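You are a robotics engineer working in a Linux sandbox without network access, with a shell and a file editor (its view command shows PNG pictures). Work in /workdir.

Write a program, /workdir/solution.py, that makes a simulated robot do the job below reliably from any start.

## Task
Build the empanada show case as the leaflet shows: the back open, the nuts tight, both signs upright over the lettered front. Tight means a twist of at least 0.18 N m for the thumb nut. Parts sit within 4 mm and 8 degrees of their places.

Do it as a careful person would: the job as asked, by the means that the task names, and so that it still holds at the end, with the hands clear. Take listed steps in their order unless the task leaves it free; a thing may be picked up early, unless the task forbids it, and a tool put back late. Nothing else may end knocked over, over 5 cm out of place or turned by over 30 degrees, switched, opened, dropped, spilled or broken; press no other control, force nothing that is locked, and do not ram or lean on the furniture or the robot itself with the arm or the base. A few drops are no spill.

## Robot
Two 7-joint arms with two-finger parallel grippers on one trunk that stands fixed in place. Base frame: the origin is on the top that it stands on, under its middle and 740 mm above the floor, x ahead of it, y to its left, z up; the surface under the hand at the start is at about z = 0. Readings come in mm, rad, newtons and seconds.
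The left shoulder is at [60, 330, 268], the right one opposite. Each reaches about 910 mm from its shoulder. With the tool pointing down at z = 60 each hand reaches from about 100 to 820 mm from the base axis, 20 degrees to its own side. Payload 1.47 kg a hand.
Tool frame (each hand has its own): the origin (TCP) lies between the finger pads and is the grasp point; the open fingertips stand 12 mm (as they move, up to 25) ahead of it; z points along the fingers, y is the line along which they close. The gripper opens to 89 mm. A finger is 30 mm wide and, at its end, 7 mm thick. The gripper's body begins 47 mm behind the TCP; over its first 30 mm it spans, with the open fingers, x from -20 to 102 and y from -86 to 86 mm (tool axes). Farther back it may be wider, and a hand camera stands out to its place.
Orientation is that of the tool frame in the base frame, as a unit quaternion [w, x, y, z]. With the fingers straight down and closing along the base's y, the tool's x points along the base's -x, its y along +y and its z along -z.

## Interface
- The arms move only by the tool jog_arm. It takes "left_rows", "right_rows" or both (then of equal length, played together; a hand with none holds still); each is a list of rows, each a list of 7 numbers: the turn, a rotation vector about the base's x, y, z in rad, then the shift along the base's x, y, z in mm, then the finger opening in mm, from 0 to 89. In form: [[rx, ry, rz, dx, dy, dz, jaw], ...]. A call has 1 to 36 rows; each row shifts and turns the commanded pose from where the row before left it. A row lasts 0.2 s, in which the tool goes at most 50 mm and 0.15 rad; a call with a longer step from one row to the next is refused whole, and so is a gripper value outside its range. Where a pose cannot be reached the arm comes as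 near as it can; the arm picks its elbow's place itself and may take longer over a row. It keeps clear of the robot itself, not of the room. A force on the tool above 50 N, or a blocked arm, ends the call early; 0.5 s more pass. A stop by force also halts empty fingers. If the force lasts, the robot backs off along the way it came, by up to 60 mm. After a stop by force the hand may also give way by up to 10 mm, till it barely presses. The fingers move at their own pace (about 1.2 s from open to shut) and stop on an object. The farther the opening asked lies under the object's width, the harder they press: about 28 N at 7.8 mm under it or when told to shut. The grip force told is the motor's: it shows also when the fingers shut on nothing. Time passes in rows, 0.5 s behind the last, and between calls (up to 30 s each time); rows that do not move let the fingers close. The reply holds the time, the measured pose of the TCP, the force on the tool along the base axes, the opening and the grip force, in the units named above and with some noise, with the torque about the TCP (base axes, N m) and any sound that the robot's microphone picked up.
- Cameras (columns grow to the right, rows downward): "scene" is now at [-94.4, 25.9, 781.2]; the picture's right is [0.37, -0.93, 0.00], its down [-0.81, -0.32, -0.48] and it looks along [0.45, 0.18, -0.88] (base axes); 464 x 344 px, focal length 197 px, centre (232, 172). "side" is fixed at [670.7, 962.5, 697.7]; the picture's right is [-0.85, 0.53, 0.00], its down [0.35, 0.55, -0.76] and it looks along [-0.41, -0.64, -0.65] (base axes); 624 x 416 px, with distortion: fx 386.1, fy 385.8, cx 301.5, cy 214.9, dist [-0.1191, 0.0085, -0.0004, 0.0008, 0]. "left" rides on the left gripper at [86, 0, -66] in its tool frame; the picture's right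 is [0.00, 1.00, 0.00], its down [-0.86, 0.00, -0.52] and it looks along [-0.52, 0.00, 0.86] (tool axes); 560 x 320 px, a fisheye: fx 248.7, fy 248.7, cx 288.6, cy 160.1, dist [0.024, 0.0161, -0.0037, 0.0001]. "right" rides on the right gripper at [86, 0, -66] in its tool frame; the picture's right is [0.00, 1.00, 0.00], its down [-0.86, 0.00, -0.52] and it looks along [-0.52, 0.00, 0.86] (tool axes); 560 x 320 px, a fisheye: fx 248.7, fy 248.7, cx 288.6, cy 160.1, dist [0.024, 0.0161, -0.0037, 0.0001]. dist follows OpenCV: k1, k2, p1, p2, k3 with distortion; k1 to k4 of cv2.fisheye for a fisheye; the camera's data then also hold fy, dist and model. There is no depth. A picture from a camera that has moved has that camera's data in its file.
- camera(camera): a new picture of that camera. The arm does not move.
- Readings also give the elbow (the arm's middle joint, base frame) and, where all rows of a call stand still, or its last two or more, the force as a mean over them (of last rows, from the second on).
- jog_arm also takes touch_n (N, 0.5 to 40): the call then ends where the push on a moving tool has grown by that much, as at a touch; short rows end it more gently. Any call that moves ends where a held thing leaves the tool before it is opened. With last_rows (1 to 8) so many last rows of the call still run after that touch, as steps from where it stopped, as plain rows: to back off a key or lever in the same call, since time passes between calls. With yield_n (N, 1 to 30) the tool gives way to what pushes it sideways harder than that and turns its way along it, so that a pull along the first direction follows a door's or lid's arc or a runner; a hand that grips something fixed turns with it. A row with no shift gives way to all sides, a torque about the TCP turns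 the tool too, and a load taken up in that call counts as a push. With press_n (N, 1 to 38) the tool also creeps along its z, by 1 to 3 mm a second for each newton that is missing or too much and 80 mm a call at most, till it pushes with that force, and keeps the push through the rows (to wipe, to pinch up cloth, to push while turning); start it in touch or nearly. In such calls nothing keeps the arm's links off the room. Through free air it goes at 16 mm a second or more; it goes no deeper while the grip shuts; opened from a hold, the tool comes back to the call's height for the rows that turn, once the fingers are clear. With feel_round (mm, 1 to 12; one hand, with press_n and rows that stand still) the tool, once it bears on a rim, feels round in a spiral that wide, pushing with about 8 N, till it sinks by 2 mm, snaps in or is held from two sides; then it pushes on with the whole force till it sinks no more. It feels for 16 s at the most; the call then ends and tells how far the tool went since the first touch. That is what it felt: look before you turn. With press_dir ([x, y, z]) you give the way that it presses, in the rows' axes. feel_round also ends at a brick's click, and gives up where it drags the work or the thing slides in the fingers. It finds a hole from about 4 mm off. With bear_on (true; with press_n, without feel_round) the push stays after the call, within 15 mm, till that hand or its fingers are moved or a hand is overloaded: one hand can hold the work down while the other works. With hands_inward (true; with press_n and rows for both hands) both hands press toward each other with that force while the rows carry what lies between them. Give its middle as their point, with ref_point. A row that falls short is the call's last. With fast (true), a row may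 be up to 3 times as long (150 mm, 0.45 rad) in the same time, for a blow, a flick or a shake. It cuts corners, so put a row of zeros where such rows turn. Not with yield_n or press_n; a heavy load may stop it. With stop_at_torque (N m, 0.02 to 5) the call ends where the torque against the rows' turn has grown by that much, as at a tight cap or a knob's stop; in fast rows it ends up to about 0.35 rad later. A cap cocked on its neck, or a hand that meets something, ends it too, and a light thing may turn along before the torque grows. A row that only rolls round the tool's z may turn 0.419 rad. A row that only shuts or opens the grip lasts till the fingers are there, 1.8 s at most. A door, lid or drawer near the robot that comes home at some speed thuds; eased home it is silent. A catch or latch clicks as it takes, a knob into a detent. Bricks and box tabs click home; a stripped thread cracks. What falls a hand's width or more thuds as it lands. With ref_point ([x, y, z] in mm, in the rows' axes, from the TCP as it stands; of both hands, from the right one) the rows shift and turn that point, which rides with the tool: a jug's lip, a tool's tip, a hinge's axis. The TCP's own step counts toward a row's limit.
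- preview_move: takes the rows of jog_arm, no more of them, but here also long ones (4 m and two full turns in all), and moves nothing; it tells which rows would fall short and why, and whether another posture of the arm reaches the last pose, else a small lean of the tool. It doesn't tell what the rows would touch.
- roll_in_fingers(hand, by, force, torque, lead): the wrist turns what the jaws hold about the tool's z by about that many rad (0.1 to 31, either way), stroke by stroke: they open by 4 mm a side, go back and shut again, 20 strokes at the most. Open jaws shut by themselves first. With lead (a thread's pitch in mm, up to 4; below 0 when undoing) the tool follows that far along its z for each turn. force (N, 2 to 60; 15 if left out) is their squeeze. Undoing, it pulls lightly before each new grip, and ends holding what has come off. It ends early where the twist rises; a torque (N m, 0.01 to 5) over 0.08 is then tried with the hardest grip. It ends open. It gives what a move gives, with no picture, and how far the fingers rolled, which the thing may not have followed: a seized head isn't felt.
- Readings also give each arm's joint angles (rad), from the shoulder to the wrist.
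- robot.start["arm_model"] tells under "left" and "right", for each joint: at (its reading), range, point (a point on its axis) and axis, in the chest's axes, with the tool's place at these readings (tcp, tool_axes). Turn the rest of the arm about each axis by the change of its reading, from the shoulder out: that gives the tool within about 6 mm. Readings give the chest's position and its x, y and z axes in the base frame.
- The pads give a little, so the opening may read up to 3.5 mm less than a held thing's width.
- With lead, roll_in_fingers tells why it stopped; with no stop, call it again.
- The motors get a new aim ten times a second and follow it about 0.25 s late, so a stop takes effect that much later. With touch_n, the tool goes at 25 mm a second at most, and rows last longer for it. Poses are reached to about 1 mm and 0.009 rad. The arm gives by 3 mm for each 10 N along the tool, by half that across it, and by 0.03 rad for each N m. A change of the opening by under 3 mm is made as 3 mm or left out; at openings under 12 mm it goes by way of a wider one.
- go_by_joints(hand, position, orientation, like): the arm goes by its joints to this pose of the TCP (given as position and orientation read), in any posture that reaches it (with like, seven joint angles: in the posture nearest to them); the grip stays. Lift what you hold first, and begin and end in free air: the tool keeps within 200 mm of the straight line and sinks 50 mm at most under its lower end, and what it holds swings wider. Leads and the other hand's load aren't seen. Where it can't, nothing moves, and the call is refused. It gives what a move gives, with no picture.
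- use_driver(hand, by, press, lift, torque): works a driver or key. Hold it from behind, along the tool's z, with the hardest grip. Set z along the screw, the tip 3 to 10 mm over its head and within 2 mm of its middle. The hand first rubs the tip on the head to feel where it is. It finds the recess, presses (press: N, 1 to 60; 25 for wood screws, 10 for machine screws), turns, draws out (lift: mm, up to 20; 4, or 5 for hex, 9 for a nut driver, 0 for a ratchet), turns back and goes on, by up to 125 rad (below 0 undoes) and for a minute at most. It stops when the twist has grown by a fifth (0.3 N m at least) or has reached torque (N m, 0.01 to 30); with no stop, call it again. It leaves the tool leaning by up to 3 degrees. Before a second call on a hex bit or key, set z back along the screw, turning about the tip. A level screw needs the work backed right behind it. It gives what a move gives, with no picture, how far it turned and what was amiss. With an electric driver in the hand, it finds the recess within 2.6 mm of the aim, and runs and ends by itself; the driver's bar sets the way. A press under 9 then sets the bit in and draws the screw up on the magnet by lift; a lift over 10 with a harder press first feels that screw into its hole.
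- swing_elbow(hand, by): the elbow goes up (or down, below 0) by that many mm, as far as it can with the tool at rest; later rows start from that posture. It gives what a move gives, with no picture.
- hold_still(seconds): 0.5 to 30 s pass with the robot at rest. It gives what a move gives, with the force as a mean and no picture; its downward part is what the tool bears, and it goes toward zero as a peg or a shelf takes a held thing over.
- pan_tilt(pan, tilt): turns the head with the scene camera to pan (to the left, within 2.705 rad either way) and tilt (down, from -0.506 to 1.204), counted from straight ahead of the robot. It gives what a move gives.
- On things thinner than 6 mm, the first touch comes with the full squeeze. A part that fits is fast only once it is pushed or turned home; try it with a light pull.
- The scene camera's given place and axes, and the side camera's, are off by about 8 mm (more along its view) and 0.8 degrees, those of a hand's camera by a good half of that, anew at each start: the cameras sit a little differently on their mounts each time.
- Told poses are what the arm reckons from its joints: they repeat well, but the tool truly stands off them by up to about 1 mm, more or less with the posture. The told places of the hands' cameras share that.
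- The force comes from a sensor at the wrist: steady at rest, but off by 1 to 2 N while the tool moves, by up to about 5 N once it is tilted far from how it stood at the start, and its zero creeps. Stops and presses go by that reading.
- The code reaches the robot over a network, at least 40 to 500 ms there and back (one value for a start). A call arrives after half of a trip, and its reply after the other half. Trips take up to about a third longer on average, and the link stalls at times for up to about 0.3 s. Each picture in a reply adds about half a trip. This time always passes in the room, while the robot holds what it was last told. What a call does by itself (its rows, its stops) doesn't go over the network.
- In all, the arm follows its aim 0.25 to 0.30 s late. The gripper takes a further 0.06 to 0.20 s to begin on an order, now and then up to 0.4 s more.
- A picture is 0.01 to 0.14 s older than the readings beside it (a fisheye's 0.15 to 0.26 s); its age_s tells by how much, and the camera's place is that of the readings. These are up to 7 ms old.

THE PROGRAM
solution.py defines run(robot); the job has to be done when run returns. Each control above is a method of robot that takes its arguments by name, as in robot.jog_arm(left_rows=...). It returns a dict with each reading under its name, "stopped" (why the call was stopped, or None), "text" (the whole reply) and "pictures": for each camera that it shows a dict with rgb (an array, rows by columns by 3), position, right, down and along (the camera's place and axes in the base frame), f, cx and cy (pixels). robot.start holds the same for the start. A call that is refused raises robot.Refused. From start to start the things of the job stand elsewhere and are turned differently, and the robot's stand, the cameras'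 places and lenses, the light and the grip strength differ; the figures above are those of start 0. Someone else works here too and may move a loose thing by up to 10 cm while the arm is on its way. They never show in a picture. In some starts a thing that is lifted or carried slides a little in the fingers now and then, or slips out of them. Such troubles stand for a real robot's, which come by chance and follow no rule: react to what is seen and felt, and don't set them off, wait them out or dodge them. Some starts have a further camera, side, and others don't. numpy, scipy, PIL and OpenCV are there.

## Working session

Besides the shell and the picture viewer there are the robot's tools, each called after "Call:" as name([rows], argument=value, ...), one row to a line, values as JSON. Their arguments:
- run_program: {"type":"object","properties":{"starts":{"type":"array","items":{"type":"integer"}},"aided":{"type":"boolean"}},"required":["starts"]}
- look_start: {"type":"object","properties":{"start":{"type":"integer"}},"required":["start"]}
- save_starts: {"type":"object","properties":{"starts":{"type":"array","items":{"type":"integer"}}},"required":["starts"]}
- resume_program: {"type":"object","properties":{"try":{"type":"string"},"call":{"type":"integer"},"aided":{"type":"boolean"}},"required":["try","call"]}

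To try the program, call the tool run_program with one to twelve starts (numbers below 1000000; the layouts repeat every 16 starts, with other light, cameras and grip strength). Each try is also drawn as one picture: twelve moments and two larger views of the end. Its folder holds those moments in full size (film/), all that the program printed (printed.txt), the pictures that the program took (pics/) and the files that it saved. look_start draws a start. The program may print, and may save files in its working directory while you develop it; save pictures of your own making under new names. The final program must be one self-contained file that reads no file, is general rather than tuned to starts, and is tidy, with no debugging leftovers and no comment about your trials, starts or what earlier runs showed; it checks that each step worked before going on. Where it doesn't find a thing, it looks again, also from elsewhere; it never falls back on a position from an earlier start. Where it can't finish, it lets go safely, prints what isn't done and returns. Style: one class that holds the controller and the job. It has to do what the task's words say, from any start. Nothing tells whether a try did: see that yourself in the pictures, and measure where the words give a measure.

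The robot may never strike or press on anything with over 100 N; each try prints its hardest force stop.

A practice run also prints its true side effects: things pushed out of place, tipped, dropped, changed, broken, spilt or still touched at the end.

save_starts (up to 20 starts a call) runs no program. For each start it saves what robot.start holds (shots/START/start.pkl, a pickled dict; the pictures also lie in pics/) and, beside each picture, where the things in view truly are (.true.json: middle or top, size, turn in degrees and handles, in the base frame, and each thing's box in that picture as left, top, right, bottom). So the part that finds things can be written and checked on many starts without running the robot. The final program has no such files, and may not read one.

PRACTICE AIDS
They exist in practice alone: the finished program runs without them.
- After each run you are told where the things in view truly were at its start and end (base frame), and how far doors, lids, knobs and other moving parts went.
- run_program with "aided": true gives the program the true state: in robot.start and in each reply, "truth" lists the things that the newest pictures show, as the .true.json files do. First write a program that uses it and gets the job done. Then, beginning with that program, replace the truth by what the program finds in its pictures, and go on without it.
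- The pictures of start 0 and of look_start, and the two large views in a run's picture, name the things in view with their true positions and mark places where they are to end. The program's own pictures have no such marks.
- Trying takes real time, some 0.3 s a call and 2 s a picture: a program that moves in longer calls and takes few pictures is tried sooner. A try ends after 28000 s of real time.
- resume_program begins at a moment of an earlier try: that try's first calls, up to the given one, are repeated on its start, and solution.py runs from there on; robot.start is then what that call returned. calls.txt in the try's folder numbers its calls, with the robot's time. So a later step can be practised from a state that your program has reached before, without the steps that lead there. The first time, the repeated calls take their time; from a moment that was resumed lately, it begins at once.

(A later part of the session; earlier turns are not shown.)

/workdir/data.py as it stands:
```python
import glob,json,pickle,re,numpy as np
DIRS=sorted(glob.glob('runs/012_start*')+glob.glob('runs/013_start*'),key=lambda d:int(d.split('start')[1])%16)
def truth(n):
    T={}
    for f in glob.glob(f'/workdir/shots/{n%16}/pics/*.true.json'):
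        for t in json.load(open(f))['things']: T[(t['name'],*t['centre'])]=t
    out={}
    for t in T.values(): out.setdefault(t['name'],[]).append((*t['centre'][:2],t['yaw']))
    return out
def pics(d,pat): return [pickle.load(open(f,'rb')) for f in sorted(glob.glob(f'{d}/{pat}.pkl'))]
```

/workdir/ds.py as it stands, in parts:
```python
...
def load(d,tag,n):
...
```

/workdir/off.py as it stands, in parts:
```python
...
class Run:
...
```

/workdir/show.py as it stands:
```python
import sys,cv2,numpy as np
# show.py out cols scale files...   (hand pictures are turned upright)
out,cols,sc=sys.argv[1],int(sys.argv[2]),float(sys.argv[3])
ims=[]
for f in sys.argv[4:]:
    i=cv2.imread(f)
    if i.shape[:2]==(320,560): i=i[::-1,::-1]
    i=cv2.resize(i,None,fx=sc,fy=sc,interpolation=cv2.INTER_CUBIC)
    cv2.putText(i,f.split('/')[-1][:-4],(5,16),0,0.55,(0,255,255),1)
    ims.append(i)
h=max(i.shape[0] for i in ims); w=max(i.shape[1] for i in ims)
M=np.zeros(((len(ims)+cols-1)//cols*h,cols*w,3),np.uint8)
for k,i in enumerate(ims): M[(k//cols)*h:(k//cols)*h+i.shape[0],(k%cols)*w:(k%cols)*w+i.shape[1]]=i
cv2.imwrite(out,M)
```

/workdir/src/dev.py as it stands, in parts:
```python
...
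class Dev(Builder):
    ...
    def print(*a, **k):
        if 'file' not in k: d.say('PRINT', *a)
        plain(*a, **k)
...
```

```bash
cd /workdir && ./lg runs/033_start90/log.txt | awk '$1>=432' | grep -v " prev " | grep -v "go_b" | head -24 | cut -c1-200; grep -E "spot tea" runs/033_start90/log.txt | cut -c1-200 | head -4;  grep -E "take nut|chose" runs/033_start90/log.txt | awk '$1>440' | cut -c1-120 | head -12
```

```text
 432.1 fit#101 base v47 q0.82 [390.5 169. ] d [0.3 -0. -0. ] vs truth [0.5 -2. -84. ] 0.3 z0 tilt 0/0
 432.1 stock tray[421. -173.] tea light[270. -40.] tea light[612. -340.] nut[178. 288.] nut[159. 139.] nut[190. 210.] nut[208. -247.] long pane short pane short pane yellow sign black sign
 432.1 take nut [189.6 209.9 0. ] slant 0 
 451.3 chose [185.1 202. 31.1] slant 28 twist 106 room 24 berth 46 strain 0
 452.6 fit#127 nut v48 q1.00 [189.4 210. ] d [-0.3 0.1] vs truth [11.4 -79. -0.5] 0.0 z0 tilt 0/0
 454.9 7 [178.5 192.4 52.9] tw109 w 46.5 F [-0.3 0. 0.2] T [-0.06,-0.03,-0.01]
 456.0 fit#128 nut v49 q0.97 [189.8 209.8] d [0.4 -0.2] vs truth [11.8 -79.2 -0.5] 0.0 z0 tilt 0/0
 456.0 fit#129 nut v49 q0.63 [189.6 209.4] d [0.2 -0.6] vs truth [11.6 -79.6 -0.5] 0.0 z0 tilt 0/180
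 457.1 1 [179.4 192.7 52.3] tw109 w 46.5 F [-0.2 0.1 0.3] T [-0.04,-0.03,-0.01]
 458.8 5 t5 [185.1 202.2 31.6] tw106 w 46.5 F [-0.4 0. 0.4] T [-0.03,-0.05,-0.01]
 460.8 1 [185.1 202.2 31.5] tw106 w 25.5 F [-0.6 0.1 0.5] T [-0.03,-0.06,-0.03]
 462.3 4 [180.2 193.4 50.7] tw109 w 25.5 F [-0.3 0.2 0.1] T [-0.09,-0.02,-0.02]
 464.4 7 [142.6 128.3 314.9] tw128 w 25.5 F [-0.3 -0.2 0. ] T [-0.01,-0.04,-0.01]
 464.4 stand nut 
 470.7 10 [352.1 -34.4 314.8] tw66 w 25.5 F [-0.8 -0.3 -0.5] T [0.04,-0.12,0.02]
 470.7 chose [351.5 -34.3 31.3] slant 28 twist 66 room 21 berth 117 strain 0
 472.8 6 [351.5 -34.1 76. ] tw66 w 25.5 F [-0.7 0.1 -0.7] T [0.0,-0.12,-0.01]
 475.5 17 t2 [351.9 -34.1 45. ] tw66 w 25.5 F [-0.7 -0.1 0.4] T [0.02,-0.05,0.02] stop 10: TOUCH
 476.9 1 [351.9 -34. 44.9] tw66 w 45.5 F [-0.6 -0.1 0.1] T [0.01,-0.08,0.0]
 478.1 2 [337.9 -37.4 71.2] tw68 w 45.5 F [-0.5 0. -0.1] T [0.01,-0.07,0.02]
 480.2 7 [264.9 -57.2 314.4] tw77 w 45.5 F [-0.3 0.1 -0.4] T [0.02,-0.06,0.0]
 480.2 take nut [360. -32. 0.] slant 0 
 484.1 chose [360. -32. 28.5] slant 0 twist -25 room 20 berth 218 strain 0
 485.4 fit#130 nut v50 q0.91 [360.7 -32.6] d [0.7 -0.6] vs truth [152.7 213.4 -0.5] 0.0 z0 tilt 0/0
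  59.3  spot tea light 0.90[339.   -7.5] 0.80[270.  -40.5] 0.23[ 13.5 -87. ] 0.18[ 612.  -343.5]
 432.1  spot tea light 0.22[ 613.5 -340.5] 0.21[ 15. 261.] 0.17[ 81. -81.]
 571.4  spot tea light 0.25[ 624. -339.] 0.21[ 15. 261.] 0.16[ 570.  -346.5]
 451.3  chose [185.1 202.   31.1] slant 28 twist 106 room 24 berth 46 strain 0
 470.7  chose [351.5 -34.3  31.3] slant 28 twist 66 room 21 berth 117 strain 0
 480.2  take nut [360. -32.   0.] slant 0 
 484.1  chose [360.  -32.   28.5] slant 0 twist -25 room 20 berth 218 strain 0
 523.0  take nut [360.4 -31.8   0. ] slant 0 
 531.4  chose [360.4 -31.8  28.5] slant 0 twist -40 room 23 berth 212 strain 0
 571.4  take nut [360.2 -32.    0. ] slant 0 
 583.1  chose [360.2 -32.   28.5] slant 0 twist -55 room 25 berth 193 strain 0
 623.1  take nut [360.2 -31.9   0. ] slant 0 
 635.2  chose [360.2 -31.9  28.5] slant 0 twist -70 room 23 berth 183 strain 0
 673.7  take nut [360.3 -31.9   0. ] slant 0 
 684.6  chose [360.3 -31.9  28.5] slant 0 twist 35 room 20 berth 227 strain 0
```

```bash
cd /workdir && python3 show.py /tmp/a.png 2 1 runs/033_start90/v006.png runs/033_start90/v047.png runs/033_start90/v050.png runs/033_start90/v051.png && python3 - <<'E'
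import pickle
V,F=pickle.load(open('/workdir/runs/033_start90/log.pkl','rb'))
for i in (6,36,37,39,40,47,50): print(i,V[i]['time'],[(t['name'][:4],t['centre']) for t in V[i]['truth'] if t['name'] in('tea light','warming tray')])
E
```

```text
6 33.7 [('tea ', [270.0, -39.0, 8.0]), ('tea ', [339.0, -7.0, 8.0]), ('warm', [421.0, -172.0, 10.0])]
36 353.9 [('tea ', [270.0, -39.0, 8.0]), ('tea ', [339.0, -7.0, 8.0]), ('warm', [421.0, -172.0, 10.0])]
37 366.4 [('tea ', [270.0, -39.0, 8.0]), ('tea ', [339.0, -7.0, 8.0]), ('warm', [421.0, -172.0, 10.0])]
39 398.2 [('tea ', [270.0, -39.0, 8.0]), ('tea ', [339.0, -7.0, 8.0]), ('warm', [421.0, -172.0, 10.0])]
40 401.6 [('tea ', [270.0, -39.0, 8.0]), ('tea ', [339.0, -7.0, 8.0]), ('warm', [421.0, -172.0, 10.0])]
47 432.1 [('tea ', [270.0, -39.0, 8.0]), ('tea ', [339.0, -7.0, 8.0]), ('warm', [421.0, -172.0, 10.0])]
50 485.4 [('tea ', [270.0, -39.0, 8.0]), ('tea ', [338.0, -6.0, 8.0]), ('warm', [421.0, -172.0, 10.0])]
```

View /tmp/a.png

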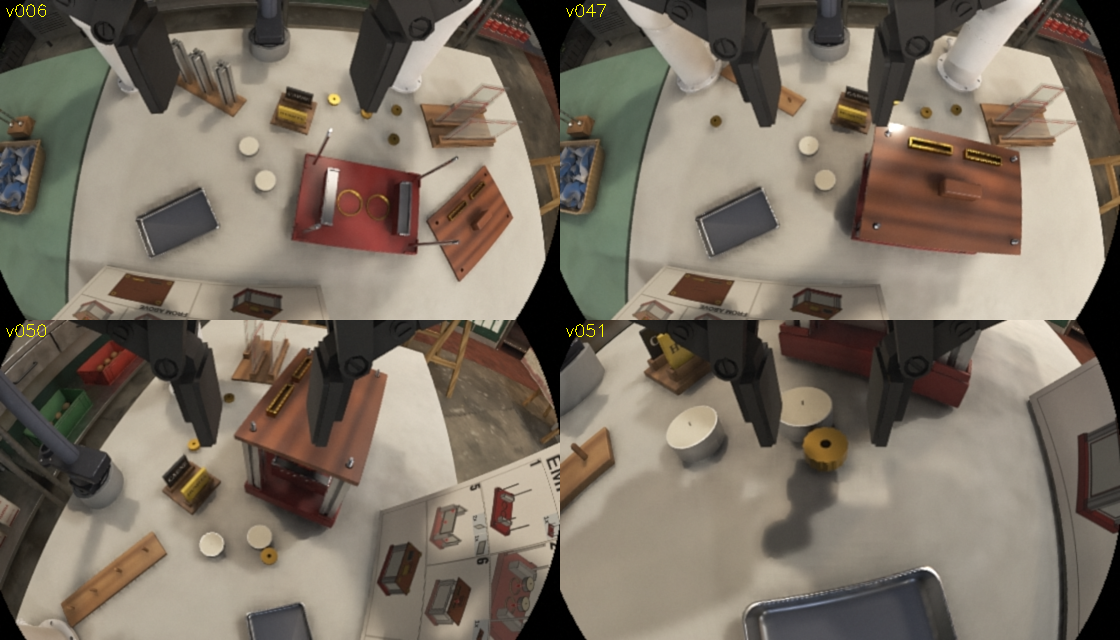

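```bash
cd /workdir && cat > t6.py <<'E'
from off import *
r=Run('033_start90'); s=r.s
for k,f in enumerate(r.fits):
    if f['views'][0]==41 and len(f['views'])==7 and not 'pane' in str(f['kind']): print(k,f['kind'],f['guess'][:2,3],f['where'][:2,3],'%.2f'%f['q'])
E
python3 t6.py; grep -E "^ 432.1" runs/033_start90/log.txt | cut -c1-160
```

```text
101 base [390.63 169.36] [390.54 169.05] 0.82
103 post rack [ 116.95 -158.79] [ 112.98 -156.61] 0.53
104 post rack [ 116. -160.] [ 113.59 -156.75] 0.32
105 post rack [ 556. -276.] [ 557.78 -273.24] 0.22
106 post rack [172. -16.] [170.58 -19.56] 0.18
107 sign rack [190.59  52.02] [190.24  51.73] 0.72
108 tray [ 421.09 -172.85] [ 421.06 -172.84] 0.87
109 tea light [338.35  -7.88] [338.25  -7.43] 0.56
110 tea light [270.06 -40.01] [270.12 -39.58] 0.78
111 tea light [ 613.5 -340.5] [ 612.43 -339.99] 0.59
112 tea light [ 15. 261.] [ 16.57 261.23] 0.25
113 tea light [ 81. -81.] [ 80.8  -84.01] 0.22
114 nut [177.95 287.67] [177.81 287.64] 0.85
115 nut [158.94 139.03] [158.75 138.98] 0.86
116 nut [189.74 210.01] [189.65 209.9 ] 0.86
117 nut [ 241.1 -152.6] [ 238.15 -160.22] 0.08
118 nut [ 210.  -244.5] [ 208.31 -246.76] 0.74
119 nut [ 78. 282.] [ 78.34 281.66] 0.50
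120 nut [ 102. -291.] [ 104.35 -289.91] 0.49
121 post [  63.96 -231.83] [  60.88 -230.36] 0.22
122 post [  97.05 -181.78] [  97.94 -181.82] 0.31
123 post [ 130.14 -131.73] [ 128.48 -129.57] 0.22
124 post [163.23 -81.68] [164.41 -81.47] 0.33
125 yellow sign [212.91  43.87] [213.05  44.23] 0.96
126 black sign [167.56  59.59] [168.3   59.83] 1.00
 432.1  fit#101 base v47 q0.82 [390.5 169. ] d [ 0.3 -0.  -0. ] vs truth [  0.5  -2.  -84. ] 0.3 z0 tilt 0/0
 432.1  fit#102 pane rack v47 q0.86 [205.  476.4] d [ 0.1 -0.5 -0.1] 
 432.1  fit#103 post rack v47 q0.53 [ 113.  -156.6] d [-0.3  4.5  0.2] 
 432.1  spot post rack 0.80[ 116. -160.] 0.39[ 556. -276.] 0.32[172. -16.]
 432.1  fit#104 post rack v47 q0.32 [ 113.6 -156.8] d [1.3 3.8 0.5] 
 432.1  fit#105 post rack v47 q0.22 [ 557.8 -273.2] d [ 2.7 -1.9  2.8] 
 432.1  fit#106 post rack v47 q0.18 [170.6 -19.6] d [-3.7  1.  -0.1] 
 432.1  fit#107 sign rack v47 q0.72 [190.2  51.7] d [ 0.4 -0.2  0.1] 
 432.1  spot tea light 0.22[ 613.5 -340.5] 0.21[ 15. 261.] 0.17[ 81. -81.]
 432.1  spot nut 0.90[ 210.  -244.5] 0.15[ 78. 282.] 0.15[ 102. -291.]
 432.1  stock tray[ 421. -173.] tea light[270. -40.] tea light[ 612. -340.] nut[178. 288.] nut[159. 139.] nut[190. 210.] nut[ 208. -247.] long pane short pane s
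 432.1  take nut [189.6 209.9   0. ] slant 0 
```

```bash
cd /workdir && ./lg runs/033_start81/log.txt | awk '/=== turning/{c++} c>=1' | grep -v " prev " | grep -v "go_b" | sed -E 's/ T \[[^]]*\]//' | head -120 | cut -c1-150
```

```text
 70.7 === turning a nut over
 70.7 take nut [260.6 155. 13. ] slant 0 
 99.1 1 [406.1 136.2 314.9] case[59. -3.4] tw-58 w 88.8 F [0.1 0.3 -0.3]
 101.8 chose [260.6 169.2 27. ] slant 60 twist -51 room -0 berth 70 strain 0
 106.7 8 [260.3 190.5 38.6] case[0.3 -147.4] tw-56 w 46.5 F [0.1 -0.5 -1.1]
 109.8 1 [260. 190.3 38.3] case[0.5 -147.7] tw-55 w 46.5 F [0. -0.5 -1.1]
 111.8 5 t5 [260.9 169. 27.3] case[21.8 -147.5] tw-51 w 46.5 F [0.1 -0.5 -1.3]
 114.1 1 [260.6 169.1 27. ] case[21.7 -147.8] tw-51 w 25.5 F [0. -0.6 -0.8]
 115.8 4 [260.4 188.6 37.5] case[2.2 -147.4] tw-55 w 25.5 F [0. -0.5 -1.6]
 118.3 8 [260. 326.3 314.2] tw-89 w 25.5 F [0.2 -0.6 -1.7]
 118.3 stand nut 
 133.0 24 [224.4 -105.8 314.6] tw114 w 25.5 F [0.8 0.1 -0.4]
 133.0 chose [224.5 -106.3 30.3] slant 30 twist 114 room 6 berth 111 strain 0
 135.6 6 [224.4 -106.6 74.8] tw114 w 25.5 F [0.4 0.1 -0.8]
 139.3 17 t2 [224.5 -106. 29.2] tw114 w 25.5 F [0.6 0.3 0.2] stop 14: TOUCH
 141.2 1 [224.4 -106.2 29.1] tw114 w 46.5 F [0.5 0. -0.4]
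 142.7 3 [234.6 -95.4 55.1] tw113 w 46.5 F [0.7 -0.2 -0.7]
 145.0 7 [291.8 -38.8 314.4] tw103 w 46.5 F [0.7 -0.2 -0.8]
 145.0 take nut [214.6 -116.2 13. ] slant 90 
 150.1 15 [197.7 -160.2 314.3] tw119 [-0.766,-0.777,1.669,1.401,0.38,1.698,1.744] w 46.5 F [-0.4 0.9 -0.1] left hand out of reach,approached as far as
 153.7 chose [208.6 -122.2 31. ] slant 0 twist 117 room 37 berth 71 strain 0
 155.5 fit#46 nut v13 q0.70 [218.1 -113.3] d [3.5 2.9 0.3] vs truth [53.6 -408.9 6. ] 0.0 z0 tilt 0/90
 158.4 7 [212.5 -118.9 54.7] tw116 w 46.5 F [0.5 0.3 0. ]
 159.8 fit#47 nut v14 q0.68 [218.5 -113.1] d [0.3 0.2 0.6] vs truth [54. -408.7 6. ] 0.0 z0 tilt 0/90
 161.6 1 [212.5 -118.8 54.9] tw117 w 46.5 F [0.1 0.2 0. ]
 163.5 5 t5 [212.4 -119.1 30.5] tw117 w 46.5 F [0.1 0.2 0.1]
 165.8 1 [212.3 -119. 30.6] tw117 w 24.9 F [0.2 0.3 0.2]
 167.5 4 [212.6 -119.2 53.2] tw117 w 24.9 F [0.4 0.2 -0.4]
 170.0 7 [212.5 -118.9 315.1] tw117 w 24.9 F [0.2 0.2 -0.4]
 170.0 stand nut 
 176.6 4 [208.6 -152.2 313.9] tw118 w 24.9 F [0.2 0.3 -0.2]
 176.6 chose [208.5 -151.9 31. ] slant 0 twist 118 room 41 berth 49 strain 0
 179.1 6 [209.2 -151.8 76.1] tw118 w 24.9 F [0.3 0. -0.2]
 182.8 17 t2 [209.3 -152.3 30.8] tw118 w 24.9 F [0.1 0.5 0.6] stop 14: TOUCH
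 184.7 1 [208.8 -152. 30.8] tw118 w 45.9 F [0.1 0.2 0. ]
 186.2 3 [208.4 -151.2 61.1] tw118 w 45.9 F [0.3 0.3 0.1]
 189.3 7 [208.4 -152.7 315. ] tw118 w 45.9 F [0.3 0.5 -0.1]
 189.3 === and back
 189.3 take nut [214.6 -145.8 13. ] slant 90 
 193.4 11 [188.9 -176.1 315.4] tw121 [1.297,0.26,0.133,1.454,-0.215,1.559,2.231] w 45.9 F [-0.1 0.5 -0.2] left hand out of reach,approached as far as 
 195.1 chose [208.6 -151.8 31. ] slant 0 twist 118 room 41 berth 49 strain 0
 196.8 fit#48 nut v15 q0.68 [213.7 -145.5] d [-0.9 0.3 0.3] vs truth [49.1 -441.1 6. ] 0.0 z0 tilt 0/90
 199.8 7 [207.6 -152. 55.5] tw118 w 45.9 F [0.4 0.1 0.2]
 201.2 fit#49 nut v16 q0.63 [214.3 -145.8] d [0.6 -0.3 -0.1] vs truth [49.7 -441.4 6. ] 0.0 z0 tilt 0/90
 202.9 1 [208.2 -151.4 55.3] tw118 w 45.9 F [0.3 0.3 0.1]
 204.9 5 t5 [208.6 -151.7 30.7] tw118 w 45.9 F [0.3 0.3 0. ]
 207.2 1 [208.6 -151.7 30.8] tw118 w 25.2 F [0.2 0.3 0. ]
 208.9 4 [208.3 -151.7 52.5] tw118 w 25.2 F [0.2 0.2 -0.5]
 211.4 7 [208.6 -151.5 315.3] tw118 w 25.2 F [0.2 0.2 -0.5]
 211.4 stand nut 
 219.5 4 [209.1 -181.3 314.3] tw119 w 25.2 F [0.1 0.3 -0.6]
 219.5 chose [208.8 -181.2 31. ] slant 0 twist 119 room 42 berth 28 strain 0
 222.1 6 [209.3 -181.4 76.2] tw119 w 25.2 F [0.3 0.1 -0.2]
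 225.8 17 t2 [209. -181.9 30.9] tw119 w 25.2 F [0.4 0. 0.3] stop 14: TOUCH
 227.7 1 [209.4 -180.9 30.7] tw119 w 45.9 F [0.2 0.1 -0.3]
 229.0 2 [208.9 -180.7 60.8] tw119 w 45.9 F [0.4 0.1 -0.2]
 231.5 7 [208.9 -180.8 315.1] tw119 w 45.9 F [0.3 0.2 -0.1]
 231.5 take nut [214.6 -175.4 13. ] slant 90 
 234.7 11 [197. -196. 314.2] tw120 [1.3,0.3,0.082,1.403,-0.138,1.518,2.178] w 45.9 F [0.2 0.4 -0.4] left hand out of reach,approached as far as the ar
 236.2 chose [208.6 -181.4 31. ] slant 0 twist 119 room 42 berth 28 strain 0
 238.0 fit#50 nut v17 q0.68 [214.2 -174.4] d [-0.4 1. 0.5] vs truth [49.7 -470. 6. ] 0.0 z0 tilt 0/90
 240.9 7 [208.8 -181. 55.3] tw119 w 45.9 F [0.3 0.3 -0.1]
 242.3 fit#51 nut v18 q0.63 [214.7 -174.8] d [0.5 -0.4 -0.8] vs truth [50.1 -470.4 6. ] 0.0 z0 tilt 0/90
 244.1 1 [208.7 -180.6 55.3] tw119 w 45.9 F [0.4 0.1 0. ]
 246.1 5 t5 [209. -181.2 30.5] tw119 w 45.9 F [0.2 0.1 0.1]
 248.3 1 [208.9 -181.1 30.7] tw119 w 24.9 F [0.1 0.2 0.1]
 250.1 4 [208.8 -180.6 53.1] tw119 w 24.9 F [0.3 0.1 -0.5]
 252.6 7 [208.5 -180.2 314.4] tw119 w 24.9 F [0.3 0.3 -0.4]
 252.6 stand nut 
 259.6 4 [238.9 -181.5 314.6] tw116 w 24.9 F [0.2 0.2 -0.3]
 259.6 chose [238.5 -181.5 31. ] slant 0 twist 116 room 30 berth 49 strain 0
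 262.1 6 [239.1 -181.3 76.1] tw116 w 24.9 F [0.2 0. -0.5]
 265.8 17 t2 [239. -181.4 30.8] tw116 w 24.9 F [0.2 0. 0. ] stop 14: TOUCH
 267.4 1 [239. -181.4 30.7] tw116 w 45.9 F [0.4 0. -0.3]
 269.0 3 [238.9 -181. 60.6] tw116 w 45.9 F [0.4 0.1 -0.4]
 271.3 7 [238.7 -180.9 314.2] tw116 w 45.9 F [0.3 -0.1 -0.5]
 271.3 take nut [244.6 -175.4 13. ] slant 90 
 275.2 11 [218.4 -206.9 315.2] tw119 [1.333,0.41,0.051,1.243,-0.209,1.616,2.169] w 45.9 F [0. 0.4 -0.1] left hand out of reach,approached as far as th
 277.5 chose [238.6 -181.4 31. ] slant 0 twist 116 room 30 berth 49 strain 0
 279.3 fit#52 nut v19 q0.73 [244.1 -174.9] d [-0.5 0.5 -0. ] vs truth [79.5 -470.5 6. ] 0.0 z0 tilt 0/90
 282.3 7 [237.7 -181.3 55. ] tw116 w 45.9 F [0.2 -0.1 0.4]
 283.7 fit#53 nut v20 q0.64 [244.6 -174.7] d [0.5 0.2 -0.2] vs truth [80. -470.3 6. ] 0.0 z0 tilt 0/90
 285.4 1 [238.2 -181.3 54.8] tw116 w 45.9 F [0.4 0.1 -0.2]
 287.4 5 t5 [237.9 -180.8 30.3] tw116 w 45.9 F [0.5 0. -0.1]
 289.6 1 [237.9 -181. 30.4] tw116 w 24.9 F [0.3 0.1 0.2]
 291.4 4 [237.8 -180.6 52.4] tw116 w 24.9 F [0.3 0.4 -0.6]
 293.9 7 [238.1 -180.5 314.4] tw116 w 24.9 F [0.2 0.2 -0.6]
 293.9 stand nut 
 303.1 4 [237.4 -152.1 314.2] tw115 w 24.9 F [0.2 0. -0.5]
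 303.1 chose [238.1 -152.3 31. ] slant 0 twist 115 room 30 berth 70 strain 0
 305.7 6 [238.2 -152.7 76.4] tw115 w 24.9 F [0.3 -0.1 -0.2]
 309.3 17 t2 [237.7 -152.9 30.5] tw115 w 24.9 F [0.3 -0.1 0.2] stop 14: TOUCH
 311.0 1 [237.6 -152.8 30.4] tw115 w 45.9 F [0.2 0.1 0. ]
 312.6 3 [237.4 -152.2 60.6] tw115 w 45.9 F [0.1 0.2 -0.1]
 314.9 7 [236.8 -152. 314.8] tw115 w 45.9 F [0.3 0.4 -0.5]
 314.9 take nut [244.6 -145.8 13. ] slant 90 
 318.7 11 [210.2 -187.3 314.8] tw119 [1.333,0.375,0.098,1.299,-0.284,1.658,2.215] w 45.9 F [0.1 0.7 0.3] left hand out of reach,approached as far as t
 320.4 chose [238.6 -151.8 31. ] slant 0 twist 115 room 30 berth 70 strain 0
 322.1 fit#54 nut v21 q0.71 [243.4 -146.6] d [-1.2 -0.8 0.6] vs truth [78.9 -442.3 6. ] 0.0 z0 tilt 0/90
 325.1 7 [236.8 -152.9 54.8] tw115 w 45.9 F [0.5 0. 0.1]
 326.5 fit#55 nut v22 q0.66 [243.9 -146.5] d [0.4 0.1 -0.8] vs truth [79.3 -442.1 6. ] 0.0 z0 tilt 0/90
 328.2 1 [237.5 -153.3 55.1] tw115 w 45.9 F [0.3 0.1 -0.1]
 330.3 5 t5 [237.4 -153.1 30.2] tw115 w 45.9 F [0.3 0. 0. ]
 332.6 1 [237.3 -153.1 30.4] tw115 w 24.9 F [0.2 -0.1 0.1]
 334.5 4 [236.9 -152.7 52.6] tw115 w 24.9 F [0.1 -0.1 -0.5]
 337.0 7 [237.2 -153. 314.9] tw115 w 24.9 F [0.2 -0.1 -0.5]
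 337.0 stand nut 
 345.3 4 [237.6 -122.6 314.5] tw114 w 24.9 F [0.4 -0.3 -0.4]
 345.3 chose [238. -122.8 31. ] slant 0 twist 114 room 30 berth 90 strain 0
 348.7 6 [237.7 -123.3 76.3] tw114 w 24.9 F [0.3 0.2 -0.1]
 352.4 17 t2 [237.7 -123.1 30.5] tw114 w 24.9 F [0.6 -0.2 0.3] stop 14: TOUCH
 354.4 1 [237.6 -123.1 30.4] tw114 w 45.9 F [0.5 0.1 0. ]
 355.9 3 [237.8 -122.8 60.4] tw114 w 45.9 F [0.2 0.2 -0.4]
 358.2 7 [237.9 -122.2 315.4] tw114 w 45.9 F [0.4 0.1 -0.7]
 358.2 take nut [244.6 -116.2 13. ] slant 90 
 361.8 11 [202.2 -166. 315. ] tw119 [1.344,0.337,0.131,1.363,-0.354,1.702,2.258] w 45.9 F [-0.4 0.9 -0.2] left hand out of reach,approached as far as 
 363.5 chose [238.6 -122.2 31. ] slant 0 twist 113 room 30 berth 91 strain 0
 365.3 fit#56 nut v23 q0.71 [243.8 -115.9] d [-0.8 0.3 0.4] vs truth [79.2 -411.6 6. ] 0.0 z0 tilt 0/90
 368.2 7 [238.2 -122.1 55.7] tw114 w 45.9 F [0. 0. 0.2]
 369.6 fit#57 nut v24 q0.66 [244.2 -116.4] d [0.4 -0.5 -0.5] vs truth [79.6 -412. 6. ] 0.0 z0 tilt 0/90
```

```bash
cd /workdir && for n in 81 87; do echo "#### $n"; ./lg runs/033_start$n/log.txt | awk '/=== turning/{c++} c>=1' | grep -E "PRINT|===|take|chose|stand" | sed -E 's/ room.*//; s/ +/ /g' | awk '{printf "%s | ", $0} /PRINT|===/{print ""}' | cut -c1-900 | tail -n +3; done
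```

```text
#### 81
 189.3 take nut [214.6 -145.8 13. ] slant 90  |  195.1 chose [208.6 -151.8 31. ] slant 0 twist 118 |  211.4 stand nut  |  219.5 chose [208.8 -181.2 31. ] slant 0 twist 119 |  231.5 take nut [214.6 -175.4 13. ] slant 90  |  236.2 chose [208.6 -181.4 31. ] slant 0 twist 119 |  252.6 stand nut  |  259.6 chose [238.5 -181.5 31. ] slant 0 twist 116 |  271.3 take nut [244.6 -175.4 13. ] slant 90  |  277.5 chose [238.6 -181.4 31. ] slant 0 twist 116 |  293.9 stand nut  |  303.1 chose [238.1 -152.3 31. ] slant 0 twist 115 |  314.9 take nut [244.6 -145.8 13. ] slant 90  |  320.4 chose [238.6 -151.8 31. ] slant 0 twist 115 |  337.0 stand nut  |  345.3 chose [238. -122.8 31. ] slant 0 twist 114 |  358.2 take nut [244.6 -116.2 13. ] slant 90  |  363.5 chose [238.6 -122.2 31. ] slant 0 twist 113 |  379.6 stand nut  |  387.3 chose [238. -180. 31.] slant 0 twist 71 |  399.2 take nut [246.5 -180. 13. ] 
 483.3 === turning a nut over | 
 483.3 take nut [277.5 254.2 13. ] slant 0  |  490.0 chose [270.4 241.9 27. ] slant 60 twist 83 |  507.4 stand nut  |  522.1 chose [319.8 577.6 30.3] slant 30 twist 76 |  534.0 take nut [326.8 565.6 13. ] slant 90  |  537.4 chose [338.1 546. 35.5] slant 60 twist 82 |  554.8 stand nut  |  560.9 chose [336. 582.3 30.3] slant 30 twist 33 |  572.8 === and back | 
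 572.8 take nut [330. 560. 0.] slant 0  |  581.8 chose [330. 560. 28.5] slant 0 twist 95 |  598.0 stand nut  |  602.0 chose [330. 382.1 28.5] slant 0 twist 79 |  614.2 take nut [330. 382.4 13. ] slant 0  |  621.5 chose [340. 392.4 27. ] slant 60 twist -148 |  638.3 stand nut  |  653.6 chose [270. 95.3 30.3] slant 30 twist -42 |  665.4 take nut [270. 109.5 13. ] slant 90  |  668.8 chose [270. 132.2 35.5] slant 60 twist -47 |  684.9 PRINT TROUBLE the nut left the fingers | 
 688.4 === turning a tea light over | 
 688.4 take tea light [199.3 138.5 16. ] slant 0  |  716.7 chose [199.3 138.5 31. ] slant 0 twist -36 |  733.0 stand tea light  |  736.1 chose [240. 115.7 31. ] slant 0 twist -40 |  748.0 take tea light [240. 116. 16.] slant 0  |  776.5 chose [240. 116. 31.] slant 0 twist -40 |  792.4 stand tea light  |  796.5 chose [240. -91.1 31. ] slant 0 twist -23 |  843.9 === and back | 
 843.9 take tea light [240. -91.2 0. ] slant 0  |  857.6 chose [240. -91.2 31. ] slant 0 twist 127 |  874.2 stand tea light  |  877.4 chose [210.2 -90.9 31. ] slant 0 twist 130 | 
#### 87
 627.9 === turning a nut over | 
 627.9 take nut [209.9 -120.2 13. ] slant 0  |  631.3 chose [220.7 -111.1 27. ] slant 60 twist -70 |  635.8 PRINT TROUBLE the hand met something | 
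 639.2 === turning a tea light over | 
 639.2 take tea light [419.3 21. 16. ] slant 0  |  651.5 chose [405.7 17.3 30.5] slant 60 twist 57 |  666.2 stand tea light  |  679.3 chose [319.9 -168.5 32.9] slant 30 twist 92 |  690.2 take tea light [306.9 -176. 19. ] slant 90  |  695.7 chose [300. -180. 37.] slant 0 twist 95 |  710.4 stand tea light  |  721.9 chose [330. -180. 37.] slant 0 twist 92 |  767.3 === and back | 
 767.3 take tea light [323.1 -184. 19. ] slant 90  |  773.7 chose [342.3 -172.9 41.5] slant 60 twist -89 |  788.7 stand tea light  |  799.3 chose [311.2 -71.9 29.5] slant 30 twist 118 |  810.4 take tea light [300. -91.2 0. ] slant 0  |  813.5 chose [300. -91.2 31. ] slant 0 twist 15 |  822.3 PRINT TROUBLE the fingers met something at the tea light | 
```

```bash
cd /workdir && f(){ ./lg runs/033_start$1/log.txt | awk -v a=$2 -v b=$3 '$1>=a && $1<=b' | grep -v " prev " | sed -E 's/ T \[[^]]*\]//' | cut -c1-170; echo; }; f 81 537 600; f 81 614 686;  ./lg runs/033_start87/log.txt | grep -E "PRINT|===|take|chose|stand" | sed -E 's/ room.*//; s/ +/ /g' | awk '$1<630{printf "%s | ", $0} /PRINT|===/{print ""}' | cut -c1-700; f 87 627 637
```

```text
 537.4 go_b [406.9 426.3 314.5] tw105 w 46.5 F [-0.3 3.1 -1.7]
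 537.4 chose [338.1 546. 35.5] slant 60 twist 82 room 4 berth 211 strain 0
 539.2 fit#62 nut v31 q0.88 [324.2 569.5] d [-2.5 3.9 0.8] vs truth [122.6 210.9 6. ] 0.0 z0 tilt 0/90
 543.2 8 [346.8 531.6 48.1] tw86 w 46.5 F [-0.5 3.2 -2. ]
 544.6 fit#63 nut v32 q0.68 [325. 569.3] d [0.7 -0.3 -0.9] vs truth [123.2 210.6 6. ] 0.0 z0 tilt 0/90
 546.3 1 [346.3 530.6 48. ] tw85 w 46.5 F [-0.2 3.1 -1.9]
 548.2 5 t5 [336.6 549.8 36.4] tw81 w 46.5 F [-0.3 2.9 -1.9]
 550.5 1 [336.9 549.6 36.5] tw81 w 25.2 F [-0.3 2.9 -1.8]
 552.2 4 [346. 532.8 47.2] tw84 w 25.2 F [-0.3 3. -2.5]
 554.8 8 [415. 413. 315.5] tw107 w 25.2 F [-0.2 3. -2.5]
 554.8 stand nut 
 560.9 16 [335.5 582.7 316.3] tw32 w 25.2 F [0.6 -0.3 -0.3]
 560.9 chose [336. 582.3 30.3] slant 30 twist 33 room 12 berth 267 strain 0
 563.4 6 [335.2 582.4 76.5] tw33 w 25.2 F [0.5 -0.3 -0.9]
 567.2 17 t2 [336.1 582.7 29.3] tw33 w 25.2 F [0.7 -0.5 0.5] stop 15: TOUCH
 568.9 1 [336.1 582.6 29.3] tw33 w 46.5 F [0.8 -0.4 -0.1]
 570.4 3 [339.4 596.7 55.8] tw31 w 46.5 F [0.8 -0.5 -0.4]
 572.8 7 [360.8 673.3 315.3] tw26 w 46.5 F [1. -0.9 -0.4]
 572.8 === and back
 572.8 take nut [330. 560. 0.] slant 0 
 581.8 go_b [330.2 559.5 315.2] tw95 w 46.5 F [0.3 0.2 0. ]
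 581.8 chose [330. 560. 28.5] slant 0 twist 95 room 18 berth 217 strain 0
 583.6 fit#64 nut v33 q0.97 [326.5 554.5] d [-3.5 -5.5] vs truth [121.5 201.5 -0.5] 0.0 z0 tilt 0/0
 586.6 7 [326.2 554. 53.8] tw95 w 46.5 F [0.4 0.2 0.1]
 588.0 fit#65 nut v34 q0.52 [325.9 554. ] d [-0.5 -0.5] vs truth [120.9 201. -0.5] 0.0 z0 tilt 0/0
 588.0 fit#66 nut v34 q0.68 [327.7 552.4] d [1.3 -2.1] vs truth [122.7 199.4 -0.5] 0.0 z0 tilt 0/180
 589.7 1 [328. 552. 53.8] tw95 w 46.5 F [0.3 0.2 0.2]
 591.7 5 t5 [328.3 552.4 28.7] tw95 w 46.5 F [0.4 0.3 0.3]
 594.0 1 [328.2 552.4 28.9] tw95 w 25.2 F [0.2 0.4 0.3]
 595.7 4 [327.9 552.1 51.4] tw95 w 25.2 F [0.3 0.3 -0.3]
 598.0 7 [327.8 552.1 315.1] tw95 w 25.2 F [0.5 0.3 -0.2]
 598.0 stand nut 

 614.2 7 [329.5 381.6 315. ] tw79 w 46.5 F [0.3 0.4 0.4]
 614.2 take nut [330. 382.4 13. ] slant 0 
 621.5 go_b [438.4 490.5 315.5] tw-158 w 46.5 F [0.8 0.3 -1.5]
 621.5 chose [340. 392.4 27. ] slant 60 twist -148 room 6 berth 175 strain 8
 623.3 fit#67 nut v35 q0.77 [333.1 384.7] d [3.1 2.3] vs truth [128.1 31.7 -0.5] 0.0 z0 tilt 0/180
 626.5 8 [357.8 408.6 39.3] tw-150 w 46.5 F [1. 0.4 -1.5]
 627.9 fit#68 nut v36 q0.68 [331.8 383.7] d [-1.3 -1.1] vs truth [126.8 30.7 -0.5] 0.0 z0 tilt 0/180
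 627.9 fit#69 nut v36 q0.62 [332.5 384.5] d [-0.5 -0.3] vs truth [127.5 31.5 -0.5] 0.0 z0 tilt 0/0
 629.6 1 [357.7 408.4 39.1] tw-150 w 46.5 F [1. 0.3 -1.7]
 631.5 5 t5 [341.7 393.9 27.3] tw-148 w 46.5 F [1. 0.2 -1.6]
 633.8 1 [341.5 394. 27.3] tw-148 w 26.0 F [1. 0.2 -1.2]
 635.5 4 [355.4 406.6 38.7] tw-150 w 26.0 F [0.8 0.2 -2. ]
 638.3 8 [453.1 504.5 315.6] tw-159 w 26.0 F [0.9 0.1 -2.1]
 638.3 stand nut 
 653.6 16 [270.1 94.8 314.8] tw-42 w 26.0 F [0. 1.5 -0.6]
 653.6 chose [270. 95.3 30.3] slant 30 twist -42 room 5 berth 134 strain 0
 656.2 6 [269.7 95.1 75. ] tw-42 w 26.0 F [-0.1 2.2 -0.7]
 660.0 17 t2 [269.5 95. 29.1] tw-42 w 26.0 F [-0.7 1.6 0.4] stop 14: TOUCH
 661.7 1 [269.5 95.1 29.1] tw-42 w 45.6 F [-0.2 1.7 -0.4]
 663.1 2 [269.4 79.5 55.6] tw-40 w 45.6 F [-0.2 1.8 -0.3]
 665.4 7 [269.9 -0.5 314.6] tw-33 w 45.6 F [-0.3 1.5 -0.3]
 665.4 take nut [270. 109.5 13. ] slant 90 
 668.8 go_b [269.9 270.6 315.3] tw-74 w 45.6 F [0.1 -0.8 -1.1]
 668.8 chose [270. 132.2 35.5] slant 60 twist -47 room 5 berth 79 strain 0
 670.6 fit#70 nut v37 q0.65 [272.6 111.2] d [2.6 1.7 0.6] vs truth [112.5 -173.3 6. ] 0.0 z0 tilt 0/90
 673.9 8 [272.5 155. 47.8] case[36.2 -136.3] tw-50 w 45.6 F [0.5 -0.3 -0.7]
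 675.2 fit#71 nut v38 q0.86 [271.8 110.8] d [-0.8 -0.4 -1.5] vs truth [111.9 -173.7 6. ] 0.0 z0 tilt 0/90
 677.0 1 [272.3 154. 47.9] case[37.2 -136.6] tw-51 w 45.6 F [0.3 -0.4 -1.1]
 678.9 5 t5 [272.8 133. 36. ] case[58.2 -136.7] tw-48 w 45.6 F [0.2 -0.5 -1.2]
 681.2 1 [272.6 133.2 36. ] case[58. -136.9] tw-48 w 25.2 F [0.2 -0.5 -0.9]
 683.0 4 [272.9 152.4 47.1] case[38.8 -136. ] tw-51 w 25.2 F [0.4 -0.7 -1.1]
 684.9 8 [273.8 225.8 189. ] case[-34.6 -132.9] tw-65 w 14.3 F [0.2 -0.6 -1.2] stop 5: the held thing left the tool
 684.9 PRINT TROUBLE the nut left the fingers

 63.9 take nut [243.2 253.1 0. ] slant 0  |  96.8 chose [241.9 255.4 29.6] slant 12 twist -38 |  110.8 stand nut  |  116.9 chose [240.6 -59.2 29.5] slant 12 twist -40 |  128.1 take nut [180.2 291.4 0. ] slant 0  |  141.4 chose [184.7 283.6 31.1] slant 28 twist -40 |  155.9 stand nut  |  162.2 chose [217.9 -116.3 31.1] slant 28 twist 101 |  173.3 take nut [176. 356.9 0. ] slant 0  |  184.0 chose [181.8 347. 28.8] slant 54 twist 112 |  197.3 PRINT nut: the nut left the fingers | 
 270.5 take nut [142. 264.9 0. ] slant 0  |  291.6 chose [149. 259.1 31.1] slant 28 twist -1 |  302.1 PRINT nut: the fingers missed the nut | 
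 375.6 take nut [141.8 265.4 0. ] slant 0  |  394.2 chose [144.6 260.5 31.2] slant 30 twist -21 |  409.5 stand nut  |  415.9 chose [304.9 -88.4 31.1] slant 30 twist 90 |  426.9 take nut [300. -91.2 13. ] slant 0  |  433.4 chose [311.8 -83.3 27. ] slant 60 twist -87 |  449.2 stand nut  |  463.7 chose [311.5 -133.3 30.3] slant 30 twist 118 |  474.8 take nut [303.6 -145. 13. ] slant 90  |  482.0 chose [298.9 -152.1 31. ] slant 0 twist 120 |  496.5 stand nut  |  503.9 chose [298.8 -122.5 31. ] slant 0 twist 118 |  514.8 take nut [303.6 -115.4 13. ] slant 90  |  520.3 chose [298.9 -122.5 31. ] slant 0 twist 118 |  534.2 PRINT nut: the nut left the fingers | 
 610.5 === turning a nut over | 
 610.5 take nut [240.3 -61.2 13. ] slant 0  |  619.0 chose [251.3 -52.3 27. ] slant 60 twist -77 |  623.5 PRINT TROUBLE the hand met something | 
 627.9 === turning a nut over | 
 627.9 take nut [209.9 -120.2 13. ] slant 0  | 



 627.0 8 [384.7 55.7 316.4] tw-101 w 45.9 F [0. 0.4 0.1] the left wrist leant on something,up to 5 N
 627.9 1 [383.2 53.5 315.1] tw-101 w 45.9 F [0.3 0.5 0.3]
 627.9 === turning a nut over
 627.9 take nut [209.9 -120.2 13. ] slant 0 
 631.3 go_b [326.5 -21.9 315. ] tw-87 w 45.9 F [0.2 0.4 0.3]
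 631.3 chose [220.7 -111.1 27. ] slant 60 twist -70 room 10 berth 118 strain 0
 635.8 8 [235.8 -97.5 40. ] tw-73 w 45.9 F [0.6 0.4 0.2] the left forearm leant on something,up to 27 N stop 8: the arm was blocked
 635.8 PRINT TROUBLE the hand met something
 636.8 1 [236. -97.5 40.3] tw-73 w 45.9 F [0.6 0.3 0.1]
```

```bash
cd /workdir && f(){ ./lg runs/033_start$1/log.txt | awk -v a=$2 -v b=$3 '$1>=a && $1<=b' | grep -v " prev " | sed -E 's/ T \[[^]]*\]//' | cut -c1-170; echo; }; f 87 184 198; f 87 291 304; f 87 394 403; f 87 433 445; f 87 525 535; grep -E "stock|TILTED" runs/033_start87/log.txt | cut -c1-220
```

```text
 184.0 go_b [246.4 234.3 315. ] case[-39.9 -141.5] tw147 w 45.5 F [0. 1. -0.1]
 184.0 chose [181.8 347. 28.8] slant 54 twist 112 room 19 berth 8 strain 0
 185.5 fit#52 nut v15 q0.94 [175.2 356. ] d [-0.9 -1. ] vs truth [0.2 -2. -0.5] 0.0 z0 tilt 0/0
 188.2 8 [190.4 328.4 43.1] tw121 w 45.5 F [0.2 0.9 -0.3]
 189.5 fit#53 nut v16 q0.91 [175.7 356.8] d [0.6 0.9] vs truth [0.7 -1.2 -0.5] 0.0 z0 tilt 0/0
 189.5 fit#54 nut v16 q0.53 [175.5 357.4] d [0.3 1.4] vs truth [0.5 -0.6 -0.5] 0.0 z0 tilt 0/180
 190.9 1 [191. 328.8 42.5] tw120 w 45.5 F [0. 0.8 -0.1]
 192.7 5 t5 [181.5 346.6 28.5] tw112 w 45.5 F [0. 0.7 -0.2]
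 194.3 1 [181.5 346.6 28.6] tw112 w 26.1 F [0.1 0.6 -0.2]
 195.8 4 [189.4 330.5 41.4] tw119 w 26.1 F [-0.1 0.7 -0.7]
 197.3 8 [219.9 278.7 168.9] tw137 w 16.5 F [-0.1 1. 0. ] stop 4: the held thing left the tool
 197.3 PRINT nut: the nut left the fingers

 291.6 go_b [206.3 211.2 315.1] tw-1 w 88.8 F [0.1 0.2 0.1]
 291.6 chose [149. 259.1 31.1] slant 28 twist -1 room 44 berth 21 strain 2
 293.1 fit#79 nut v32 q0.86 [143.1 263.4] d [1.2 -1.6] vs truth [1.1 -2.6 -0.5] 0.0 z0 tilt 180/0
 295.6 7 [158.7 250.7 52.1] tw-1 w 45.9 F [-0.1 0.4 0.2]
 296.9 fit#80 nut v33 q0.48 [146.4 261.2] d [3.3 -2.1] vs truth [4.4 -4.8 -0.5] 0.0 z0 tilt 180/0
 296.9 fit#81 nut v33 q0.65 [142.3 264.4] d [-0.9 1. ] vs truth [0.3 -1.6 -0.5] 0.0 z0 tilt 180/180
 298.2 1 [158.5 251.8 52.2] tw-1 w 45.9 F [0. 0.1 -0.1]
 300.0 5 t5 [149.6 259.1 31.3] tw-1 w 45.9 F [0.2 -0.1 -0.1]
 302.1 1 [150.7 258.1 32.8] tw-1 w 22.4 F [1.5 1.3 6.8]
 302.1 PRINT nut: the fingers missed the nut

 394.2 go_b [185.1 191.2 315.1] tw-12 w 88.8 F [0.4 0.4 0.3]
 394.2 chose [144.6 260.5 31.2] slant 30 twist -21 room 23 berth 11 strain 1
 395.8 fit#105 nut v49 q0.95 [142.4 263.5] d [0.5 -1.8] vs truth [1.4 -2.5 -0.5] 0.0 z0 tilt 180/0
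 399.2 7 [151.5 247.8 52.6] tw-18 w 46.5 F [0.5 0.4 0.4]
 400.4 fit#106 nut v50 q0.49 [144.1 258. ] d [1.8 -5.6] vs truth [3.1 -8. -0.5] 0.0 z0 tilt 180/0
 400.4 fit#107 nut v50 q0.67 [141.2 265.3] d [-1.2 1.7] vs truth [0.2 -0.7 -0.5] 0.0 z0 tilt 180/180
 401.8 1 [149.9 249.5 52.6] tw-18 w 46.5 F [0.2 0.3 0.3]

 433.4 go_b [427.5 -6.3 315.4] tw-104 w 46.5 F [-0.1 0.4 -0.1]
 433.4 chose [311.8 -83.3 27. ] slant 60 twist -87 room 7 berth 196 strain 0
 434.9 fit#108 nut v51 q0.82 [301.5 -93. ] d [1.5 -1.8] vs truth [1.5 -1. -0.5] 0.0 z0 tilt 180/180
 437.9 8 [330.8 -73.5 38.5] tw-90 w 46.5 F [0.4 0.5 0. ]
 439.1 fit#109 nut v52 q0.69 [300.2 -92.2] d [-1.3 0.9] vs truth [0.2 -0.2 -0.5] 0.0 z0 tilt 180/180
 439.1 fit#110 nut v52 q0.55 [301.2 -91.5] d [-0.3 1.5] vs truth [1.2 0.5 -0.5] 0.0 z0 tilt 180/0
 440.5 1 [329.8 -72.9 39.1] tw-90 w 46.5 F [0.1 0.9 0.3]
 442.2 5 t5 [312.4 -85.1 27. ] tw-88 w 46.5 F [0.3 0.7 0.5]
 444.4 1 [312.5 -85.1 27.1] tw-88 w 25.1 F [0.4 0.6 0.5]

 525.6 fit#114 nut v56 q0.61 [304.2 -115.7] d [-0.8 -0.1 -1.9] vs truth [-0.7 -0.9 0. ] 0.0 z-6 tilt 90/90
 526.9 1 [299.1 -122.8 55.1] tw115 w 46.5 F [0.2 0.2 0.4]
 528.7 5 t5 [298.9 -122.6 30.4] tw115 w 46.5 F [0.1 0.2 0.7]
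 530.9 1 [298.9 -122.6 30.6] tw115 w 25.1 F [0.2 0.2 0.9]
 532.5 4 [298.6 -122.1 53.3] tw115 w 25.1 F [0.7 0.1 0.2]
 534.2 7 [298.7 -122. 220.3] tw115 w 16.5 F [0.6 0.1 0.5] heard: thud stop 5: the held thing left the tool
 534.2 PRINT nut: the nut left the fingers

 270.5   stock nut [313.6 385.8   6.5] z axis [0. 0. 1.] vs truth [ 0.6 -1.2 -0.5] 0.0 z0 tilt 0/0
 270.5   stock nut [240.4 -61.4   6.5] z axis [-0. -0.  1.] vs truth [  98.4 -327.4   -0.5] 0.0 z0 tilt 180/0
 270.5   stock nut [ 209.9 -120.2    6.5] z axis [0. 0. 1.] vs truth [  67.9 -386.2   -0.5] 0.0 z0 tilt 180/0
 270.5   stock nut [142.  264.9   6.5] z axis [-0.  0.  1.] vs truth [-0.  -1.1 -0.5] 0.0 z0 tilt 180/0
 270.5 TILTED thumb nut [142.0, 266.0, 7.0] case [ -88.6 -239.4    7. ] 180 [0.0, 13.0]
 375.6   stock nut [313.5 385.9   6.5] z axis [0. 0. 1.] vs truth [ 0.5 -1.1 -0.5] 0.0 z0 tilt 0/0
 375.6   stock nut [240.5 -61.4   6.5] z axis [-0. -0.  1.] vs truth [  99.5 -327.4   -0.5] 0.0 z0 tilt 180/0
 375.6   stock nut [ 210.  -120.2    6.5] z axis [0. 0. 1.] vs truth [  69.  -386.2   -0.5] 0.0 z0 tilt 180/0
 375.6   stock nut [141.8 265.4   6.5] z axis [-0.  0.  1.] vs truth [ 0.8 -0.6 -0.5] 0.0 z0 tilt 180/0
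 375.6 TILTED thumb nut [141.0, 266.0, 7.0] case [ -88.7 -240.3    7. ] 180 [0.0, 13.0]
 604.2   stock nut [313.6 385.9   6.5] z axis [0. 0. 1.] vs truth [ 0.6 -1.1 -0.5] 0.0 z0 tilt 0/0
 604.2   stock nut [240.3 -61.2   6.5] z axis [-0. -0.  1.] vs truth [ 39.3 139.8  -0.5] 0.0 z0 tilt 180/0
 604.2   stock nut [ 209.9 -120.2    6.5] z axis [0. 0. 1.] vs truth [ 8.9 80.8 -0.5] 0.0 z0 tilt 180/0
 604.2   stock nut [ 199.9 -202.3    6.5] z axis [-0.  0.  1.] vs truth [-1.1 -1.3 -0.5] 0.0 z0 tilt 180/0
 604.2 TILTED thumb nut [201.0, -201.0, 7.0] case [ 381.5 -259.1    7. ] 180 [0.0, 13.0]
```

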